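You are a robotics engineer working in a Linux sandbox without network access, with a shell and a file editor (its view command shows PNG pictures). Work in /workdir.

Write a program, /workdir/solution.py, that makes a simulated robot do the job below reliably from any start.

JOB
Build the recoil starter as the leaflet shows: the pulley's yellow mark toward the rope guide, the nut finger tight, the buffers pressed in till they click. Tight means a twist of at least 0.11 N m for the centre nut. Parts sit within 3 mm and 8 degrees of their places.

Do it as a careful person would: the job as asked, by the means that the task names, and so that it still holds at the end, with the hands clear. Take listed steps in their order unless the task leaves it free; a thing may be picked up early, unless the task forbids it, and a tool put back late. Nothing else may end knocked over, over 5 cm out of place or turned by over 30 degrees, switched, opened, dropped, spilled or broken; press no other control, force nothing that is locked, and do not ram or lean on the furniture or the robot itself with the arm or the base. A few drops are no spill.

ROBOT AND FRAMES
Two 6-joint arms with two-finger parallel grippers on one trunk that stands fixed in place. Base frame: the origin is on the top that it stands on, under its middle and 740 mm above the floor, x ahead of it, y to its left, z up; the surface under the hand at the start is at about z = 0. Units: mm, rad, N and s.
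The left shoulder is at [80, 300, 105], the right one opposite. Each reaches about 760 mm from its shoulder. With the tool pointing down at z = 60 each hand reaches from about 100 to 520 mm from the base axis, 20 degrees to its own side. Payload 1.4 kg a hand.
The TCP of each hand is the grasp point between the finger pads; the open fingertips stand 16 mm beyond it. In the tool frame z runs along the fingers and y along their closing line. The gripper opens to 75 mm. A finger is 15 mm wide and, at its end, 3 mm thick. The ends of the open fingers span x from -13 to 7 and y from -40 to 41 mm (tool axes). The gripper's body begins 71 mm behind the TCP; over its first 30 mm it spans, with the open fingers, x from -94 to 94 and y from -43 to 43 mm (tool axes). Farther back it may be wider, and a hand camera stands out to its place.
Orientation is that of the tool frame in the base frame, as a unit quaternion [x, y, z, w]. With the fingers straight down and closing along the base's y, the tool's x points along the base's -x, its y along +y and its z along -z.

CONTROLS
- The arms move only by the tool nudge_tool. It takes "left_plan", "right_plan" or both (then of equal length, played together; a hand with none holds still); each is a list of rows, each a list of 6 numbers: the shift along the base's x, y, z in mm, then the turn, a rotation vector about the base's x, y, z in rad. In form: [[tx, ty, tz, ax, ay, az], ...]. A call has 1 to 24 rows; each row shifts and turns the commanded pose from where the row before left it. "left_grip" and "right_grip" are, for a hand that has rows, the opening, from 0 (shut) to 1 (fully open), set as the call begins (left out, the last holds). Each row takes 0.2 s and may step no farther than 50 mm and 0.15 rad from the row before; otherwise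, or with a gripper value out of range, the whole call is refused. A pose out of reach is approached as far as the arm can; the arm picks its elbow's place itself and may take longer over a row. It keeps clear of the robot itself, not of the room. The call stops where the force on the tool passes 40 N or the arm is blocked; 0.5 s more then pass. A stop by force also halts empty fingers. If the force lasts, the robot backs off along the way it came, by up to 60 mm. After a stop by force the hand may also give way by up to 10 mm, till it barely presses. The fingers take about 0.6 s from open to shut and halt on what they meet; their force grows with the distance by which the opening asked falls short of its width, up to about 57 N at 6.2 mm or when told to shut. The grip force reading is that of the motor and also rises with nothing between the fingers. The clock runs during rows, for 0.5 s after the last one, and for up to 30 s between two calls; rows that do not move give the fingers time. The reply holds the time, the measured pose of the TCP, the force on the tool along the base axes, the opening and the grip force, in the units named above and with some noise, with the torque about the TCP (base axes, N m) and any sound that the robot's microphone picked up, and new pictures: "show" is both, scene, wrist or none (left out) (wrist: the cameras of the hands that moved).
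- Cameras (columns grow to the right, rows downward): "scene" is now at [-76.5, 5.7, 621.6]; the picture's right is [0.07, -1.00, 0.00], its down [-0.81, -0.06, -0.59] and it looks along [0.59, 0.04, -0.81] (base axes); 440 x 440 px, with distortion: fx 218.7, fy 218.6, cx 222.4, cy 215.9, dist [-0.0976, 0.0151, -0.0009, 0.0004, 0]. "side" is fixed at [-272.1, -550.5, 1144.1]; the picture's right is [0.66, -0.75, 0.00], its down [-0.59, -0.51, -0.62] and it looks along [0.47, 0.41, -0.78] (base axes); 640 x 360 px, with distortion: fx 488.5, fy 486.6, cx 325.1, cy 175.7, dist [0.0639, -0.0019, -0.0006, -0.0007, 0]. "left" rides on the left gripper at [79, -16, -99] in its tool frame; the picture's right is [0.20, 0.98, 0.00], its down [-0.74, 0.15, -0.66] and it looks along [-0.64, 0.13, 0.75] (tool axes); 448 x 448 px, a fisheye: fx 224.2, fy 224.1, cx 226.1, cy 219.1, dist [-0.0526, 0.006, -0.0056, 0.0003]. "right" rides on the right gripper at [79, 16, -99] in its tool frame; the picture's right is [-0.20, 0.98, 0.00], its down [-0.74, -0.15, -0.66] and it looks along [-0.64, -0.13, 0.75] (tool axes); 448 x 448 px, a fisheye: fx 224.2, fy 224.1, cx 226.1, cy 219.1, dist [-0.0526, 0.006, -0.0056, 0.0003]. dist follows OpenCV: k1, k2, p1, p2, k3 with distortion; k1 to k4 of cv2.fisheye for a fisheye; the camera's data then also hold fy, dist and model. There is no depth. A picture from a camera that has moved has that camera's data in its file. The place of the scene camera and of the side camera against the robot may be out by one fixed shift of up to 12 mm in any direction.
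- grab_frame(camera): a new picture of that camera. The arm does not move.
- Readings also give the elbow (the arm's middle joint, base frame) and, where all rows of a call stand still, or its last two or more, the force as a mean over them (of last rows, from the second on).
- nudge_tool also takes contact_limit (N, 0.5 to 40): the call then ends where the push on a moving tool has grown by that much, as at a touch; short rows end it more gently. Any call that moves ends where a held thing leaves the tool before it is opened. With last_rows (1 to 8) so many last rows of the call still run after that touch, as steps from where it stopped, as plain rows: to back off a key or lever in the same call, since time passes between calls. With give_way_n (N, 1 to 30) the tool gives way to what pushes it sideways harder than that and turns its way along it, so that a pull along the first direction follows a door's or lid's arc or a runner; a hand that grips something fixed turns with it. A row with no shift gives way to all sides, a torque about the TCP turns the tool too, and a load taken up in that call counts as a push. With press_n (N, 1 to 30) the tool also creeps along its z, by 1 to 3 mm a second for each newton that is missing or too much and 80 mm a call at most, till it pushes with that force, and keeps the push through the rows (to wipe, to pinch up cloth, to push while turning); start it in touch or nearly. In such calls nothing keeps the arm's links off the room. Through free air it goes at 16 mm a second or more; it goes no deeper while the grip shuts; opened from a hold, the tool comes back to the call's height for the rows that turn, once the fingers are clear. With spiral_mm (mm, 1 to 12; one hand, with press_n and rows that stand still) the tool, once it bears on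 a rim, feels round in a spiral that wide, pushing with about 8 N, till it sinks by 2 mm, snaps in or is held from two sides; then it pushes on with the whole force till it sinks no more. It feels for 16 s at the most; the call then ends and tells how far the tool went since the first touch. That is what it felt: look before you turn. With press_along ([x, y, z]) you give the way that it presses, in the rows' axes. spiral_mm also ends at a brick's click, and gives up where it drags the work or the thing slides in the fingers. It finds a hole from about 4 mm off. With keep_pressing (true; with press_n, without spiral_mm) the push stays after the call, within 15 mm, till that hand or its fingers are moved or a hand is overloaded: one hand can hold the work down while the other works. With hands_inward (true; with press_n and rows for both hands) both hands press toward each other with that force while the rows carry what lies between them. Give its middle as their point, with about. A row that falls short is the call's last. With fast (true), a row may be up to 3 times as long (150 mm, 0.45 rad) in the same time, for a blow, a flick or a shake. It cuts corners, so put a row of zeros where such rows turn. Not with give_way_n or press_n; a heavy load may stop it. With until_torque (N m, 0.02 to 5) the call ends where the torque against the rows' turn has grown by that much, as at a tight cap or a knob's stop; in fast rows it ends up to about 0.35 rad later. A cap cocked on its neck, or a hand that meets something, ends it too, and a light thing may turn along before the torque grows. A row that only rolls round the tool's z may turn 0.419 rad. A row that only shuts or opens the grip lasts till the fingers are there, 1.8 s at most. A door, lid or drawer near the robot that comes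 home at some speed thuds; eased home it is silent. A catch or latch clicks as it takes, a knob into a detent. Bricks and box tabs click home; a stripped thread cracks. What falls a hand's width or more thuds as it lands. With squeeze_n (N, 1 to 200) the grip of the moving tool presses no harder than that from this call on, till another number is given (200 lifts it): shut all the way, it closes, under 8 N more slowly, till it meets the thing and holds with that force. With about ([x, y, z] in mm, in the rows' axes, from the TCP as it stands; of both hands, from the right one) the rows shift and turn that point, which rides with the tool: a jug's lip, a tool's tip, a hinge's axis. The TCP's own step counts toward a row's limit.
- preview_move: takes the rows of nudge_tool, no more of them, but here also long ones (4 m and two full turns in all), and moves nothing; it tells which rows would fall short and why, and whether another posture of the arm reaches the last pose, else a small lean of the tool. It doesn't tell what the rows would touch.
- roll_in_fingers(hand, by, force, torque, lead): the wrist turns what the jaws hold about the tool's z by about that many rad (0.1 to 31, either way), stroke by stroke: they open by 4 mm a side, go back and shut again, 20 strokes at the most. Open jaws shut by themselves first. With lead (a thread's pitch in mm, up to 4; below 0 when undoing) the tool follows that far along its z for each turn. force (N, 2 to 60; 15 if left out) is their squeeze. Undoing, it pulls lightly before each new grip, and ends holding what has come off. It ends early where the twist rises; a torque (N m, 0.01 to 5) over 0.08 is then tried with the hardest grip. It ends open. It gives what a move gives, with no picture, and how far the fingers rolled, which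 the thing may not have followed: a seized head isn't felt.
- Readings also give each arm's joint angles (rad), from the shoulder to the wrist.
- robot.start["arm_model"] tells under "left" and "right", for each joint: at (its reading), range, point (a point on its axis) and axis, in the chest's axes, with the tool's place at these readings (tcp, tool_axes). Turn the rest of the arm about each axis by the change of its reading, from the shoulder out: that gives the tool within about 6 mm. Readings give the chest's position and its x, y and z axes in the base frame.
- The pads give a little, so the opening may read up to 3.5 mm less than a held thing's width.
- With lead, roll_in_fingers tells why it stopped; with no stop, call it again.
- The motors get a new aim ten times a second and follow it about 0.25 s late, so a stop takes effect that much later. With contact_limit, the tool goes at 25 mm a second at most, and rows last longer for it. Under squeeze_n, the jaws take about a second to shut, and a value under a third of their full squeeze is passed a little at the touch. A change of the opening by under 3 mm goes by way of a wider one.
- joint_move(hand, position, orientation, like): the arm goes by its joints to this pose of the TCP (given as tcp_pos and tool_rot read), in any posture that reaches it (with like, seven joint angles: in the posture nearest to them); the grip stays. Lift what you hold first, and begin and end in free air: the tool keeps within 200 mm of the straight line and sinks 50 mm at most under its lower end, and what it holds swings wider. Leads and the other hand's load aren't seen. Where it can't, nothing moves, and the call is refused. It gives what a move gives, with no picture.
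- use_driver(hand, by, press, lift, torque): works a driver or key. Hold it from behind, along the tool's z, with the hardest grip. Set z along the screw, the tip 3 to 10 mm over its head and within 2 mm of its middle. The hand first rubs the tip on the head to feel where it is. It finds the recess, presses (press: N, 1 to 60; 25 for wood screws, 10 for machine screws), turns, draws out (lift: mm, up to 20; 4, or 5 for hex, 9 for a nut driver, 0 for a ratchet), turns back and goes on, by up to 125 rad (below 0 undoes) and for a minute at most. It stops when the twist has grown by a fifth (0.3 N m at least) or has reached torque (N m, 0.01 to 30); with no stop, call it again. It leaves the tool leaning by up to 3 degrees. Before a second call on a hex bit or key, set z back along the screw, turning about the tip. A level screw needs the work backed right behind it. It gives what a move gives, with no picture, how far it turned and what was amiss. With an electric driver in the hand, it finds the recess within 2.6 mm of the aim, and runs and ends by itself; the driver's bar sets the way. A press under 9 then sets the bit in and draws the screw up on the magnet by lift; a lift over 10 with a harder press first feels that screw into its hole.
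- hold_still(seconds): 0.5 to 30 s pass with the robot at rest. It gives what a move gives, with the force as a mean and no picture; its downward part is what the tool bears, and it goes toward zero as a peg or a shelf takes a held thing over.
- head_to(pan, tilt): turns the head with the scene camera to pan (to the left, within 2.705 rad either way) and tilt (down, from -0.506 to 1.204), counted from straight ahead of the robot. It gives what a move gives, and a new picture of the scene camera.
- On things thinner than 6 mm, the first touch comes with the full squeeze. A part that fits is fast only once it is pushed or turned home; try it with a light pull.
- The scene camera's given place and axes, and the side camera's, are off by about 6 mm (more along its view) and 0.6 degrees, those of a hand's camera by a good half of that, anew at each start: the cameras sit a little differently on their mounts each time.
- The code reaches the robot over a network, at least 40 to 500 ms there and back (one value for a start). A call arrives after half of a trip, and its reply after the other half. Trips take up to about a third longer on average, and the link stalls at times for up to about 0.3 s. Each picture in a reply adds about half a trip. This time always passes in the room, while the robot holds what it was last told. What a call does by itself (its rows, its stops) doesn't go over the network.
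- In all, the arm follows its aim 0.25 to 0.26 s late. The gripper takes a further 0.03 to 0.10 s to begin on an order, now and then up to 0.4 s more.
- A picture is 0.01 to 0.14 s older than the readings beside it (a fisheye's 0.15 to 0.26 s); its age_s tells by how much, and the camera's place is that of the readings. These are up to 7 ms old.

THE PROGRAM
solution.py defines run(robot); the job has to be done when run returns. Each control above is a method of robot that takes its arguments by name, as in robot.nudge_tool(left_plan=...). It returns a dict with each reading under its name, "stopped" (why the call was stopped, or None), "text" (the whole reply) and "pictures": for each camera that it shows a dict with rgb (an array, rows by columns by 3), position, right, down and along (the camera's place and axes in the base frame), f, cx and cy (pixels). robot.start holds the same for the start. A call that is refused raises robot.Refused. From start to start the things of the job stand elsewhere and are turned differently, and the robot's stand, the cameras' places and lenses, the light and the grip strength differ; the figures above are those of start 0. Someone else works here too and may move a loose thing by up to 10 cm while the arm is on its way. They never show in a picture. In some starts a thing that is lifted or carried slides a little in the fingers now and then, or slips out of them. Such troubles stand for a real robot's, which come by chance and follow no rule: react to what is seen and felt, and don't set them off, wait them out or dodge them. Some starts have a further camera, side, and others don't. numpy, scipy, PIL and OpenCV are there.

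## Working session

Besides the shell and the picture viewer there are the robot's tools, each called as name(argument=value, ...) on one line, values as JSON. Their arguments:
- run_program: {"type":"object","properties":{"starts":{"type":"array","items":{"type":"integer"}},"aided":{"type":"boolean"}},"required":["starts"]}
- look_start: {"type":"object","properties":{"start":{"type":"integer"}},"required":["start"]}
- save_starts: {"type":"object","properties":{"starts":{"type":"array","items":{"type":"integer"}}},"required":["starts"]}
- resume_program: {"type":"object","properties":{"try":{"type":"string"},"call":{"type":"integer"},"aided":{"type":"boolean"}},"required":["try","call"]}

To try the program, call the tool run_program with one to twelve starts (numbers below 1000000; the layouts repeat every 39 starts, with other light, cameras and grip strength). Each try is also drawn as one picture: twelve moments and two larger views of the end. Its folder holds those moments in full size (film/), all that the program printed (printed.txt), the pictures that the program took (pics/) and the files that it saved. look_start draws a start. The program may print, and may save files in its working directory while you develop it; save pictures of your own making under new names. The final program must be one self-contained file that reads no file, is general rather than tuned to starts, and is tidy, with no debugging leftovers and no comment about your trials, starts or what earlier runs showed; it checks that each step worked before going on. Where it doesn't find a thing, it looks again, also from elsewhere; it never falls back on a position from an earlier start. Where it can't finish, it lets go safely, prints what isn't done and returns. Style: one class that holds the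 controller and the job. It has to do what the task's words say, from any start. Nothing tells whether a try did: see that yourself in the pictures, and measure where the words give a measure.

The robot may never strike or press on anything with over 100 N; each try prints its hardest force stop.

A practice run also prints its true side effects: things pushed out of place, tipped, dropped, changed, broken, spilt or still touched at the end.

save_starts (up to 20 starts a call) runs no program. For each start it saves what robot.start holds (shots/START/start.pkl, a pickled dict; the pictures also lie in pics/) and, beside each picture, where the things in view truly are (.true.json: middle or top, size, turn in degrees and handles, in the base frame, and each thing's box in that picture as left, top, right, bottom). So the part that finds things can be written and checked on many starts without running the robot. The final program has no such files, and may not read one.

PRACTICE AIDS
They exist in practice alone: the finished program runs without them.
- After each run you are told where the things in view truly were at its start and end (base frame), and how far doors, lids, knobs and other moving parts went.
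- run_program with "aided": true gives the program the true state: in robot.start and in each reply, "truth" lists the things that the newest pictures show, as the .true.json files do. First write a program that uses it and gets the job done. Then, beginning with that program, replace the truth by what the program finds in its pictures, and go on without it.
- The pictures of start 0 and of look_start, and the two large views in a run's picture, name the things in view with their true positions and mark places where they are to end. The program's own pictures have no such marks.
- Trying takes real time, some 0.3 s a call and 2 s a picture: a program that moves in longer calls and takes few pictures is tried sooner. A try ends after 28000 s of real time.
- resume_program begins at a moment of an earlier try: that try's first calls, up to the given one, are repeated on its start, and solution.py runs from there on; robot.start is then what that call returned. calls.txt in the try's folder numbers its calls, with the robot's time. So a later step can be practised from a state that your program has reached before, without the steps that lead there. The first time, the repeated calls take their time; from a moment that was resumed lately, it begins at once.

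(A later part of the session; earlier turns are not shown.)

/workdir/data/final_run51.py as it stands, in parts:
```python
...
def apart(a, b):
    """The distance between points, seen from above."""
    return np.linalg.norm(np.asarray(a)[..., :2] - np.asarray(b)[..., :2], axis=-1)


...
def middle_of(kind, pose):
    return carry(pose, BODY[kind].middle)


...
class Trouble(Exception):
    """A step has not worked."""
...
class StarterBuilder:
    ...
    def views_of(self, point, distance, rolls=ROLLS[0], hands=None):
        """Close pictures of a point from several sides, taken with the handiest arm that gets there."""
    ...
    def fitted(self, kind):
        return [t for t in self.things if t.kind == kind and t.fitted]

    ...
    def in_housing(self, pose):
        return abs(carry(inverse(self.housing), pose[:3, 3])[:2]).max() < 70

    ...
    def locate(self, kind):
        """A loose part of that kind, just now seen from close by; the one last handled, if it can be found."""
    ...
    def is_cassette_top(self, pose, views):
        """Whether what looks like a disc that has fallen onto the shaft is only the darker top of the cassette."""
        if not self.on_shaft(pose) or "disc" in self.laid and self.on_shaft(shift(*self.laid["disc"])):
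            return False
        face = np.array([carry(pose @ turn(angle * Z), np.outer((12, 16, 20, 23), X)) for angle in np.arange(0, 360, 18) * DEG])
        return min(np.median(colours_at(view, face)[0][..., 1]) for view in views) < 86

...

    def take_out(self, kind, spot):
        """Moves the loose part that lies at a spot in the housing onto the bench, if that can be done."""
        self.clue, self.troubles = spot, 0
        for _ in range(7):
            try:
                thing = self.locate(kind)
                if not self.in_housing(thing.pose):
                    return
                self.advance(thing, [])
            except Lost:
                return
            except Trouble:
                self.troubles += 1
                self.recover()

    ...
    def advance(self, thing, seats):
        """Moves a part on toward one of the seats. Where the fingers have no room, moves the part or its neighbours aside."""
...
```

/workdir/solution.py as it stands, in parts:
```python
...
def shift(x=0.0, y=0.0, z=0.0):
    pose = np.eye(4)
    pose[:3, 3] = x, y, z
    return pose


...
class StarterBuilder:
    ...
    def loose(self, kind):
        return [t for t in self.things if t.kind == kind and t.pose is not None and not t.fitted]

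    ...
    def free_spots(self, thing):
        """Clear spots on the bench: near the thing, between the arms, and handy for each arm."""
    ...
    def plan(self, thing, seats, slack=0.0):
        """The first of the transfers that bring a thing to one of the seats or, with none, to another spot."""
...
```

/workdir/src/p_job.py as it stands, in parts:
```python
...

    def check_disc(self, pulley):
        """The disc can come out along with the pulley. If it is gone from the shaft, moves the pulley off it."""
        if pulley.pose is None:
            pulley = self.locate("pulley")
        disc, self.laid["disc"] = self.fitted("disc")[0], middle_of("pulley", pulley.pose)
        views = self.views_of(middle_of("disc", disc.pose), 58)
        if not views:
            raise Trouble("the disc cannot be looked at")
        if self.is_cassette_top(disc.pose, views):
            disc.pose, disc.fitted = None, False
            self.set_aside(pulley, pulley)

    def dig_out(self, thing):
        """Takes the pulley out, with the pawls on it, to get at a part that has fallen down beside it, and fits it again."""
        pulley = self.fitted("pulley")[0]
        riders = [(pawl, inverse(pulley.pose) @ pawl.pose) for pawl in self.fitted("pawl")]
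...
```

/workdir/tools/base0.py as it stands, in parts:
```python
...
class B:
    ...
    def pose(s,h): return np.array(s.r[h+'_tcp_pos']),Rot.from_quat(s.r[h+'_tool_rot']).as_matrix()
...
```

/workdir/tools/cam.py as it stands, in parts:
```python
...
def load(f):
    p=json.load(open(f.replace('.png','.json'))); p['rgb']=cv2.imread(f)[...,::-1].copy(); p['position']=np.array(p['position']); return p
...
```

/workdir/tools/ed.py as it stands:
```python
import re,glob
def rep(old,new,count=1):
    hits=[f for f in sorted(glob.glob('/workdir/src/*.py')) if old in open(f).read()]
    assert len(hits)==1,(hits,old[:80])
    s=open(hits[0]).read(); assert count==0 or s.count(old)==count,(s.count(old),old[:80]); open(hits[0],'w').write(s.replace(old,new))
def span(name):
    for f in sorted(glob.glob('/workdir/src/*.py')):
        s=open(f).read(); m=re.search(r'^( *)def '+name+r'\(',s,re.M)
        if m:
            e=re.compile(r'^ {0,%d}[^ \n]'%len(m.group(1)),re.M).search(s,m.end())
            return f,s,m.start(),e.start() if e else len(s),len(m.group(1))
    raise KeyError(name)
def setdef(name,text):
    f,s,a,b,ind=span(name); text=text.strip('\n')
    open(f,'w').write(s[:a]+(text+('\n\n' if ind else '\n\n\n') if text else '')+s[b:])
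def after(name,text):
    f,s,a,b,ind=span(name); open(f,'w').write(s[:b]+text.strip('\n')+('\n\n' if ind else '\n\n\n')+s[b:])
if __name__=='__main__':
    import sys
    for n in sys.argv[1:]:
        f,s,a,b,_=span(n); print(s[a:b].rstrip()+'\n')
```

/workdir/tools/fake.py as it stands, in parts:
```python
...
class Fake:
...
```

run_program(starts=[339,340,343,308], aided=true)

```text
start 339: the program crashed; ended at 1144 s after 599 calls; force stops 0; side effects: none; picture: runs/055_start339/film.png
truly, at the start (base frame, mm): spring cassette middle [254.0, 430.0, 6.0], turned -7.0 degrees; spring cover disc middle [259.0, 254.0, 19.0], turned -125.0 degrees; rope pulley middle [479.0, 161.0, 13.0], turned 6.0 degrees; pawl middle [130.0, 49.0, 4.0], turned -96.0 degrees; pawl middle [189.0, 125.0, 4.0], turned -79.0 degrees; pawl retainer middle [456.0, 327.0, 6.0], turned 119.0 degrees; rope guide middle [162.0, 277.0, 9.0], turned -29.0 degrees; air baffle middle [439.0, -198.0, 13.0], turned 10.0 degrees; centre nut middle [379.0, -156.0, 17.0], turned 136.0 degrees; corner buffer middle [463.0, 74.0, 11.0], turned 151.0 degrees; corner buffer middle [199.0, -18.0, 11.0], turned -164.0 degrees; corner buffer middle [400.0, -84.0, 11.0], turned 139.0 degrees; corner buffer middle [33.0, -75.0, 11.0], turned 162.0 degrees; base gasket middle [450.0, -410.0, 19.0], turned -90.0 degrees; shim board middle [259.0, 254.0, 9.0], turned -125.0 degrees; cylinder barrel middle [255.0, -378.0, 30.0], turned -90.0 degrees
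truly, at the end (base frame, mm): spring cassette middle [340.0, 87.0, 28.0], turned -90.0 degrees; spring cover disc middle [340.0, 90.0, 34.0], turned -147.0 degrees; rope pulley middle [340.0, 90.0, 48.0], turned -90.0 degrees; pawl middle [130.0, 49.0, 4.0], turned -96.0 degrees; pawl middle [189.0, 125.0, 4.0], turned -79.0 degrees; pawl retainer middle [456.0, 327.0, 6.0], turned 119.0 degrees; rope guide middle [162.0, 277.0, 9.0], turned -29.0 degrees; air baffle middle [439.0, -198.0, 13.0], turned 10.0 degrees; centre nut middle [379.0, -156.0, 17.0], turned 136.0 degrees; corner buffer middle [463.0, 74.0, 11.0], turned 151.0 degrees; corner buffer middle [199.0, -18.0, 11.0], turned -164.0 degrees; corner buffer middle [400.0, -84.0, 11.0], turned 139.0 degrees; corner buffer middle [33.0, -75.0, 11.0], turned 162.0 degrees; cylinder barrel middle [255.0, -378.0, 30.0], turned -90.0 degrees; new piston middle [250.0, -470.0, 18.0], turned -90.0 degrees; piston pin middle [245.0, -542.0, 16.0], turned -90.0 degrees
Traceback (most recent call last):
  File "solution.py", line 2567, in run
    raise RuntimeError('practice only')
RuntimeError: practice only

start 340: the program crashed; ended at 918 s after 609 calls; force stops 0; side effects: none; picture: runs/055_start340/film.png
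truly, at the start (base frame, mm): spring cassette middle [132.0, -124.0, 6.0], turned 137.0 degrees; spring cover disc middle [248.0, 14.0, 19.0], turned -118.0 degrees; rope pulley middle [366.0, 136.0, 13.0], turned 107.0 degrees; pawl middle [425.0, -327.0, 4.0], turned 81.0 degrees; pawl middle [331.0, -539.0, 4.0], turned 114.0 degrees; friction bush middle [468.0, -319.0, 5.0], turned -66.0 degrees; pawl retainer middle [134.0, 130.0, 6.0], turned 147.0 degrees; rope guide middle [204.0, 114.0, 9.0], turned -138.0 degrees; air baffle middle [453.0, -441.0, 8.0], turned -92.0 degrees; centre nut middle [245.0, -201.0, 6.0], turned 140.0 degrees; corner buffer middle [229.0, -131.0, 11.0], turned -93.0 degrees; corner buffer middle [256.0, -542.0, 11.0], turned 121.0 degrees; corner buffer middle [111.0, -468.0, 11.0], turned -102.0 degrees; corner buffer middle [476.0, -228.0, 11.0], turned -68.0 degrees; starter parts board middle [275.0, -385.0, 12.0], turned -90.0 degrees; starter leaflet middle [629.0, -99.0, 133.0], turned -86.0 degrees
truly, at the end (base frame, mm): spring cassette middle [340.0, -164.0, 28.0], turned -90.0 degrees; spring cover disc middle [340.0, -160.0, 34.0], turned 14.0 degrees; rope pulley middle [340.0, -160.0, 48.0], turned -91.0 degrees; pawl middle [395.0, -276.0, 4.0], turned 79.0 degrees; pawl middle [331.0, -539.0, 4.0], turned 114.0 degrees; friction bush middle [468.0, -319.0, 5.0], turned -66.0 degrees; pawl retainer middle [134.0, 130.0, 6.0], turned 147.0 degrees; rope guide middle [204.0, 114.0, 9.0], turned -138.0 degrees; air baffle middle [453.0, -441.0, 8.0], turned -92.0 degrees; centre nut middle [245.0, -201.0, 6.0], turned 140.0 degrees; corner buffer middle [229.0, -131.0, 11.0], turned -93.0 degrees; corner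 buffer middle [256.0, -542.0, 11.0], turned 121.0 degrees; corner buffer middle [111.0, -468.0, 11.0], turned -102.0 degrees; corner buffer middle [476.0, -228.0, 11.0], turned -68.0 degrees; shim board middle [248.0, 14.0, 9.0], turned -118.0 degrees; starter parts board middle [275.0, -385.0, 12.0], turned -90.0 degrees
Traceback (most recent call last):
  File "solution.py", line 2567, in run
    raise RuntimeError('practice only')
RuntimeError: practice only

start 343: the program crashed; ended at 983 s after 644 calls; force stops 0; side effects: none; picture: runs/055_start343/film.png
truly, at the start (base frame, mm): spring cassette middle [154.0, 228.0, 6.0], turned 119.0 degrees; spring cover disc middle [126.0, 114.0, 19.0], turned -73.0 degrees; rope pulley middle [326.0, 355.0, 13.0], turned 178.0 degrees; pawl middle [424.0, 47.0, 4.0], turned 1.0 degrees; pawl middle [113.0, -105.0, 4.0], turned -46.0 degrees; friction bush middle [194.0, -89.0, 9.0], turned 0.0 degrees; pawl retainer middle [392.0, -59.0, 6.0], turned -67.0 degrees; rope guide middle [352.0, 187.0, 9.0], turned 112.0 degrees; air baffle middle [394.0, -205.0, 8.0], turned -174.0 degrees; centre nut middle [350.0, -262.0, 8.0], turned 166.0 degrees; corner buffer middle [410.0, -377.0, 11.0], turned 152.0 degrees; corner buffer middle [203.0, -313.0, 11.0], turned -52.0 degrees; corner buffer middle [449.0, -62.0, 11.0], turned 106.0 degrees; corner buffer middle [150.0, -15.0, 11.0], turned 28.0 degrees; base gasket middle [400.0, -460.0, 19.0], turned -90.0 degrees; starter parts board middle [225.0, -185.0, 12.0], turned -90.0 degrees
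truly, at the end (base frame, mm): spring cassette middle [290.0, 36.0, 28.0], turned -91.0 degrees; spring cover disc middle [290.0, 40.0, 34.0], turned 15.0 degrees; rope pulley middle [290.0, 40.0, 48.0], turned -91.0 degrees; pawl middle [424.0, 47.0, 4.0], turned 1.0 degrees; pawl middle [113.0, -105.0, 4.0], turned -46.0 degrees; friction bush middle [194.0, -89.0, 9.0], turned 0.0 degrees; pawl retainer middle [392.0, -59.0, 6.0], turned -67.0 degrees; rope guide middle [352.0, 187.0, 9.0], turned 112.0 degrees; air baffle middle [394.0, -205.0, 8.0], turned -174.0 degrees; centre nut middle [350.0, -262.0, 8.0], turned 166.0 degrees; corner buffer middle [410.0, -377.0, 11.0], turned 152.0 degrees; corner buffer middle [203.0, -313.0, 11.0], turned -52.0 degrees; corner buffer middle [449.0, -62.0, 11.0], turned 106.0 degrees; corner buffer middle [151.0, -17.0, 11.0], turned 29.0 degrees; cylinder barrel middle [205.0, -428.0, 30.0], turned -90.0 degrees; new piston middle [200.0, -520.0, 18.0], turned -90.0 degrees
Traceback (most recent call last):
  File "solution.py", line 2567, in run
    raise RuntimeError('practice only')
RuntimeError: practice only

start 308: the program crashed; ended at 705 s after 422 calls; force stops 0; side effects: none; picture: runs/055_start308/film.png
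truly, at the start (base frame, mm): spring cassette middle [170.0, 392.0, 6.0], turned 42.0 degrees; spring cover disc middle [242.0, 289.0, 19.0], turned -94.0 degrees; rope pulley middle [466.0, 433.0, 13.0], turned -30.0 degrees; pawl middle [400.0, 31.0, 4.0], turned -41.0 degrees; pawl middle [332.0, 285.0, 4.0], turned 49.0 degrees; friction bush middle [450.0, -66.0, 8.0], turned -58.0 degrees; pawl retainer middle [420.0, 285.0, 6.0], turned -51.0 degrees; rope guide middle [159.0, 278.0, 9.0], turned -9.0 degrees; air baffle middle [447.0, -124.0, 8.0], turned -79.0 degrees; centre nut middle [413.0, -178.0, 10.0], turned 160.0 degrees; corner buffer middle [502.0, 83.0, 11.0], turned 96.0 degrees; corner buffer middle [160.0, 116.0, 11.0], turned 148.0 degrees; corner buffer middle [426.0, 161.0, 11.0], turned 138.0 degrees; corner buffer middle [164.0, -74.0, 11.0], turned 89.0 degrees; base gasket middle [450.0, -360.0, 19.0], turned -90.0 degrees; gasket board middle [450.0, -405.0, 9.0], turned -90.0 degrees
truly, at the end (base frame, mm): spring cassette middle [340.0, 136.0, 28.0], turned -91.0 degrees; spring cover disc middle [269.0, 480.0, 1.0], turned -112.0 degrees; rope pulley middle [266.0, 480.0, 15.0], turned -40.0 degrees; pawl middle [373.0, -22.0, 4.0], turned -46.0 degrees; pawl middle [332.0, 285.0, 4.0], turned 49.0 degrees; friction bush middle [450.0, -66.0, 8.0], turned -58.0 degrees; pawl retainer middle [420.0, 285.0, 6.0], turned -51.0 degrees; rope guide middle [159.0, 278.0, 9.0], turned -9.0 degrees; air baffle middle [447.0, -124.0, 8.0], turned -79.0 degrees; centre nut middle [413.0, -178.0, 10.0], turned 160.0 degrees; corner buffer middle [502.0, 83.0, 11.0], turned 96.0 degrees; corner buffer middle [160.0, 116.0, 11.0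], turned 148.0 degrees; corner buffer middle [426.0, 161.0, 11.0], turned 138.0 degrees; corner buffer middle [164.0, -74.0, 11.0], turned 89.0 degrees; new piston middle [250.0, -420.0, 18.0], turned -90.0 degrees; piston pin middle [245.0, -492.0, 16.0], turned -90.0 degrees
ne 2293, in transfer
    self.set_down(way)
    ~~~~~~~~~~~~~^^^^^
  File "solution.py", line 2088, in set_down
    self.travel(hand, shift(z=HOVER) @ goal)
    ~~~~~~~~~~~^^^^^^^^^^^^^^^^^^^^^^^^^^^^^
  File "solution.py", line 1372, in travel
    stopped = self.send(hand, [self.to_read(hand, pose) for pose in path[:0:-2][::-1]], None if late else gap)
  File "solution.py", line 1300, in send
    raise Trouble(f"the {self.held.part.kind} has slipped")
<run_path>.Trouble: the pulley has slipped

Traceback (most recent call last):
  File "solution.py", line 2567, in run
    raise RuntimeError('practice only')
RuntimeError: practice only
```

```bash
cd /workdir; cp data/final_run51.py solution.py; for s in 339 340 343 308; do echo == $s; W=150 ./lg 55 $s | sed -n '/SCENARIO/,$p' | grep -v 'lower\| pulley 0\.[0-9]* \[.*sd\|misfit\|CK\|hover\|\] *$\|astray\|plan pulley\|in hand' | head -48; done
```

```text
== 339
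[c275] insert pulley 0.00 0.00 -2.28
[c287] SCENARIO dig,disc gone
[c413] insert disc 0.00 0.00 -4.43
[c476] insert pulley 0.00 0.00 -1.09
[c488] SCENARIO dig,disc there
[c588] insert pulley 0.00 0.00 -1.35
== 340
[c283] insert pulley 0.00 0.00 -1.65
[c295] SCENARIO dig,disc gone
[c436] insert disc 0.00 0.00 -4.36
[c487] insert pulley 0.00 0.00 -1.43
[c499] SCENARIO dig,disc there
[c597] insert pulley 0.00 0.00 -1.03
== 343
[c306] insert pulley 0.00 0.00 -2.43
[c317] SCENARIO dig,disc gone
[c360] no travel left [109.23 -80.98 68.28] there is no clear way
[c471] insert disc 0.00 0.00 -4.53
[c523] insert pulley 0.00 0.00 -1.81
[c534] SCENARIO dig,disc there
[c633] insert pulley 0.00 0.00 -2.00
== 308
[c323] insert pulley 0.00 0.00 -2.66
[c334] SCENARIO dig,disc gone
[c422] Traceback (most recent call last):
 File "solution.py",line 2561,in run
 DEBUG('SCENARIO dig,disc gone'); b.dig_out(b.loose('pawl')[0])
 ~~~~~~~~~^^^^^^^^^^^^^^^^^^^^
 File "solution.py",line 2365,in dig_out
 step(*arguments)
 ~~~~^^^^^^^^^^^^
 File "solution.py",line 2354,in check_disc
 self.set_aside(pulley,pulley)
 ~~~~~~~~~~~~~~^^^^^^^^^^^^^^^^
 File "solution.py",line 2310,in set_aside
 self.transfer(found,[])
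 ~~~~~~~~~~~~~^^^^^^^^^^^
 File "solution.py",line 2293,in transfer
 self.set_down(way)
 ~~~~~~~~~~~~~^^^^^
 File "solution.py",line 2088,in set_down
 self.travel(hand,shift(z=HOVER) @ goal)
 ~~~~~~~~~~~^^^^^^^^^^^^^^^^^^^^^^^^^^^^^
 File "solution.py",line 1372,in travel
 stopped = self.send(hand,[self.to_read(hand,pose) for pose in path[:0:-2][::-1]],None if late else gap)
 File "solution.py",line 1300,in send
 raise Trouble(f"the {self.held.part.kind} has slipped")
<run_path>.Trouble: the pulley has slipped
```

```bash
cd /workdir; for s in 339 340 343 308; do echo == $s; W=140 ./lg 55 $s | sed -n '/SCENARIO dig/,$p' | grep 'face\|located disc\|TROUBLE\|gripped\|plan disc\|in hand' | head -24; done; grep -n -A14 '^# 42[12] ' runs/055_start308/raw.txt | grep -i '#\|stop\|left_finger\|heard' | cut -c1-200
```

```text
== 339
[c308] gripped 52.90 34.20 [ 0.26 0.22 -0.77 -0.17 0.2 -0.14]
[c343] face [79,72] [([299,415,1],-111,0)]
[c362] gripped 52.00 33.70 [ 0.22 0.58 -0.04 -0.31 -0.14 0.12]
[c382] located disc 0.69 [311.78 417.32 1.26] tilt 0.80 [([299,415,1],-111,0)]
[c384] plan disc 15.80 [('l',0,'b',6,[0,0,89],64),('l',1,'s',6,[0,0,103],64)]
[c397] gripped 49.70 34.40 [-0.08 0.98 0.24 -0.28 -0.02 0.1 ]
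[c402] in hand 0.65 124 [ 0.64 0.12 -0.18 0.71 -0.81 -0.11] gap 49.40
[c425] located disc 0.80 [352.54 91.87 33.66] tilt 0.11 [([340,90,34],-147,0)]
[c451] gripped 52.50 34.70 [-0.32 1.14 -0.26 -0.2 0.05 0.03]
[c456] in hand 0.59 259 [-0.67 0.2 -0.98 0.21 -0.02 -0.63] gap 52.10
[c509] gripped 53.30 35.30 [ 0.28 1.09 -0.78 -0.08 0.31 0.18]
[c546] face [111,100] [([340,89,34],-147,0)]
[c565] gripped 52.40 34.80 [-0.02 0.18 0.27 -0.18 0.16 -0.23]
[c570] in hand 0.57 259 [ 0.12 0.1 -0.27 -0.01 -0.23 0.39] gap 52.40
== 340
[c317] gripped 52.00 31.30 [ 0.33 -0.57 0.72 0.19 -0.3 0.05]
[c364] face [75,96] [([211,-59,1],-118,0)]
[c384] gripped 52.00 31.50 [-0.26 0.49 -0.32 -0.47 -0.06 0.16]
[c402] located disc 0.62 [201.58 -61.84 1.05] tilt 0.61 [([210,-61,1],-119,0)]
[c404] plan disc 15.80 [('r',0,'b',6,[0,0,83],64),('r',1,'s',6,[0,0,-94],64)]
[c416] gripped 50.90 32.20 [-0.22 0.44 0.31 -0.45 0.12 -0.06]
[c423] in hand 0.70 138 [ 1.08 -0.11 -0.07 -0.36 0.08 -0.06] gap 50.90
[c448] located disc 0.82 [ 329.8 -162.84 33.69] tilt 0.20 [([340,-160,34],14,0)]
[c467] gripped 52.40 32.40 [ 0.24 0.2 0.38 -0.02 0.09 0.62]
[c472] in hand 0.57 264 [-0.32 -0.01 -0.92 -0.42 0.05 -0.04] gap 52.40
[c521] gripped 51.90 31.60 [ 0.41 0.14 0.62 -0.3 -0.02 0.4 ]
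[c556] face [109,188] [([340,-160,34],14,0)]
[c575] gripped 52.40 32.20 [ 0.24 0.08 0.23 -0.15 0.38 0.46]
[c580] in hand 0.53 240 [-2.14 0.03 -0.28 -0.06 -0.92 2.31] gap 51.80
== 343
[c338] gripped 52.30 30.30 [ 0.11 0.16 0.69 0.21 0.23 -0.08]
[c388] face [77,84] [([114,19,1],-73,0)]
[c416] gripped 52.00 31.30 [-0.58 0.1 -0.51 0.22 0.24 -0.16]
[c439] located disc 0.60 [104.52 22.63 1.03] tilt 0.85 [([114,18,1],-73,0)]
[c441] plan disc 15.90 [('l',0,'b',6,[0,0,34],64),('l',1,'s',6,[0,0,102],64)]
[c453] gripped 49.40 31.10 [-0.03 0.37 -0.21 -0.19 0.24 0.1 ]
[c459] in hand 0.73 133 [ 6.5 -0. -0.21 0.3 0.79 -0.03] gap 49.40
[c482] located disc 0.81 [280.23 42.94 33.3 ] tilt 0.20 [([290,40,34],15,0)]
[c502] gripped 52.10 30.90 [ 0.64 0.88 0.33 0.11 0.25 -0.17]
[c507] in hand 0.56 260 [-0.76 0.11 -1.08 0.1 -0.02 0.19] gap 52.10
[c557] gripped 52.10 31.30 [-1.24 0.26 -2.51 0.39 -0.34 0.01]
[c594] face [108,113] [([290,40,34],15,0)]
[c613] gripped 53.10 31.40 [ 0.52 -0.25 0.01 0.24 -0.11 -0.06]
[c618] in hand 0.48 251 [-0.12 -0.17 -0.73 0.02 -0.08 -0.58] gap 53.10
== 308
[c355] gripped 52.00 30.40 [ 0.27 1.11 -0.12 -0.42 -0.17 -0.13]
[c399] face [77,88] [([269,480,1],-112,0)]
[c419] gripped 51.90 30.40 [-0.58 -0.98 -0.85 -0.12 -0.37 -0.23]
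6222:# 421 preview_move {'left_plan': ([-143.63, -469.81, 1.42, -0.08, -0.03, -3.15], 18)}
6224:# 422 nudge_tool {'left_plan': ([-97.88, -358.46, 80.55, -0.06, -0.02, -2.53], 24)}
6230-left_finger_gap: 11.2
```

```bash
cd /workdir; cat > /tmp/e.py <<'E'
from ed import *
rep('''    def take_out(self, kind, spot):
        """Moves the loose part that lies at a spot in the housing onto the bench, if that can be done."""''',
'''    def take_out(self, kind, spot, distance=0.0):
        """Moves the loose part that lies at a spot onto the bench, at least that far away, if that can be done."""''')
rep('''                if not self.in_housing(thing.pose):
                    return
                self.advance(thing, [])''','''                if not self.in_housing(thing.pose) and apart(middle_of(kind, thing.pose), spot) >= distance:
                    return
                self.advance(thing, [])''')
setdef('check_disc','''
    def check_disc(self, pulley):
        """The disc can come out along with the pulley. If it is gone from the shaft, moves the pulley off it."""
        if pulley.pose is None:
            pulley = self.locate("pulley")
        disc, spot = self.fitted("disc")[0], middle_of("pulley", pulley.pose)
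        views = self.views_of(middle_of("disc", disc.pose), 58)
        if not views:
            raise Trouble("the disc cannot be looked at")
        self.laid["disc"] = spot
        if self.is_cassette_top(disc.pose, views):
            disc.pose, disc.fitted = None, False
            self.take_out("pulley", spot, 75)
            self.clue = spot
''')
E
./py /tmp/e.py; ./build; ./py tools/lint.py; diff data/final_run51.py solution.py
```

```text
2469 solution.py
unused __init__
attrs set()
[]
1088,1089c1088,1092
< def grasps(centre, width, reach, pitches, spins=(0,), frame=np.eye(4)):
<     """Ways to hold a part round a centre, with the fingertips reaching that far past it."""
---
> def grasps(centre, width, reach, pitches, spins=(0,), frame=np.eye(4), flush=False):
>     """Ways to hold a part round a centre, with the fingertips reaching that far past it.
> 
>     In a flush one, a last resort for a thin part, the fingertips stand on what the part lies on.
>     """
1094c1097
<         found.append(SimpleNamespace(pose=pose, width=width, cost=pitch ** 2))
---
>         found.append(SimpleNamespace(pose=pose, width=width, flush=flush, cost=pitch ** 2 + 3 * flush))
1109c1112
<     "disc": grasps((0, 0, 0.75), 52, 4.5, SLANTS),
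---
>     "disc": grasps((0, 0, 0.75), 52, 4.5, SLANTS) + grasps((0, 0, 2.3), 52, 2.5, [0], flush=True),
1945c1948
<         return SimpleNamespace(hand=hand, grasp=turns[way] @ grasp.pose, width=grasp.width,
---
>         return SimpleNamespace(hand=hand, grasp=turns[way] @ grasp.pose, width=grasp.width, flush=grasp.flush,
1995,1996c1998,2003
<         self.descend(hand, seen.pose @ way.grasp, (15, 8), np.clip((way.gaps[0] - way.width) / 7, 0.7, 2))
<         self.descend(hand, seen.pose @ way.grasp, (0,), 2.5)
---
>         goal = seen.pose @ way.grasp
>         self.descend(hand, goal, (15, 8), np.clip((way.gaps[0] - way.width) / 7, 0.7, 2))
>         if way.flush:
>             self.move(hand, shift(z=self.lower(hand, goal, -4) - 4) @ goal)
>         else:
>             self.descend(hand, goal, (0,), 2.5)
2132c2139
<             home = reached < 2.5 or self.clicked
---
>             home, aside = reached < 2.5 or self.clicked, np.linalg.norm(self.lag(hand, goal)[:2])
2134c2141,2144
<                 home = reached < (3 if self.troubles < 4 else 4.5) and np.linalg.norm(self.lag(hand, goal)[:2]) < 5.5
---
>                 home = reached < (3 if self.troubles < 4 else 4.5) and aside < 5.5
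>             if kind == "nut" and home and aside > 3 + self.troubles / 4:
>                 self.held.askew = True
>                 raise Trouble("the nut has slid down beside the stud")
2189c2199,2200
<                                 SimpleNamespace(hand=hand, grasp=grasp.pose, width=grasp.width, gaps=(26, 26), span=yaws[run[[0, -1]]])))
---
>                                 SimpleNamespace(hand=hand, grasp=grasp.pose, width=grasp.width, flush=False, gaps=(26, 26),
>                                                 span=yaws[run[[0, -1]]])))
2292,2293c2303,2304
<     def take_out(self, kind, spot):
<         """Moves the loose part that lies at a spot in the housing onto the bench, if that can be done."""
---
>     def take_out(self, kind, spot, distance=0.0):
>         """Moves the loose part that lies at a spot onto the bench, at least that far away, if that can be done."""
2298c2309
<                 if not self.in_housing(thing.pose):
---
>                 if not self.in_housing(thing.pose) and apart(middle_of(kind, thing.pose), spot) >= distance:
2306a2318,2331
>     def check_disc(self, pulley):
>         """The disc can come out along with the pulley. If it is gone from the shaft, moves the pulley off it."""
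>         if pulley.pose is None:
>             pulley = self.locate("pulley")
>         disc, spot = self.fitted("disc")[0], middle_of("pulley", pulley.pose)
>         views = self.views_of(middle_of("disc", disc.pose), 58)
>         if not views:
>             raise Trouble("the disc cannot be looked at")
>         self.laid["disc"] = spot
>         if self.is_cassette_top(disc.pose, views):
>             disc.pose, disc.fitted = None, False
>             self.take_out("pulley", spot, 75)
>             self.clue = spot
> 
2311c2336,2337
<         steps = [(self.take_out, part.kind, middle_of(part.kind, part.pose)) for part in (pulley, thing)] + [(self.fit_all, "pulley")]
---
>         steps = [(self.take_out, part.kind, middle_of(part.kind, part.pose)) for part in (pulley, thing)]
>         steps += [(self.check_disc, pulley), (self.fit_all, "disc"), (self.fit_all, "pulley")]
```

```bash
cd /workdir; cp solution.py data/final_run56.py; cp -r src data/src_run56; md5sum solution.py; grep -c 'DEBUG\|truth\|open(' solution.py
cat > /tmp/t.py <<'E'
from fake import *
d=sorted(glob.glob('runs/055_start*'))[1]
S=pickle.load(open(sorted(glob.glob(d+'/ck_*'),key=lambda f:int(f.split('_')[-2]))[-1],'rb'))
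b=StarterBuilder(Fake(339%39)); vars(b).update(S['state']); b.passable=lambda *a:True
p=b.loose('pulley')[0]; p.pose=shift(*b.free_spots(p)[0]); n=[]
b.views_of=lambda *a:[1]; b.is_cassette_top=lambda *a:True; b.locate=lambda k:p; b.recover=lambda:print('recover')
def transfer(t,seats,slack=0):
    w=b.plan(t,seats); n.append(1)
    if len(n)==1: raise Trouble('slip')
    t.pose=w.rest
b.transfer=transfer; b.check_disc(p); print(len(n),b.clue,p.pose[:3,3],b.fitted('disc'))
E
./py /tmp/t.py | tail -4
```

```text
10262227eeeab8f288176862db7ef07a  solution.py
0
plan pulley 3.2 [('l', 0, 'b', 26, [0, 0, 81], 66), ('l', 38, 'b', 26, [0, 0, 76], 66)]
recover
plan pulley 3.2 [('l', 0, 'b', 26, [0, 0, 81], 66), ('l', 38, 'b', 26, [0, 0, 76], 66)]
2 [403.   252.7   11.65] [312.94 417.67   0.  ] []
```

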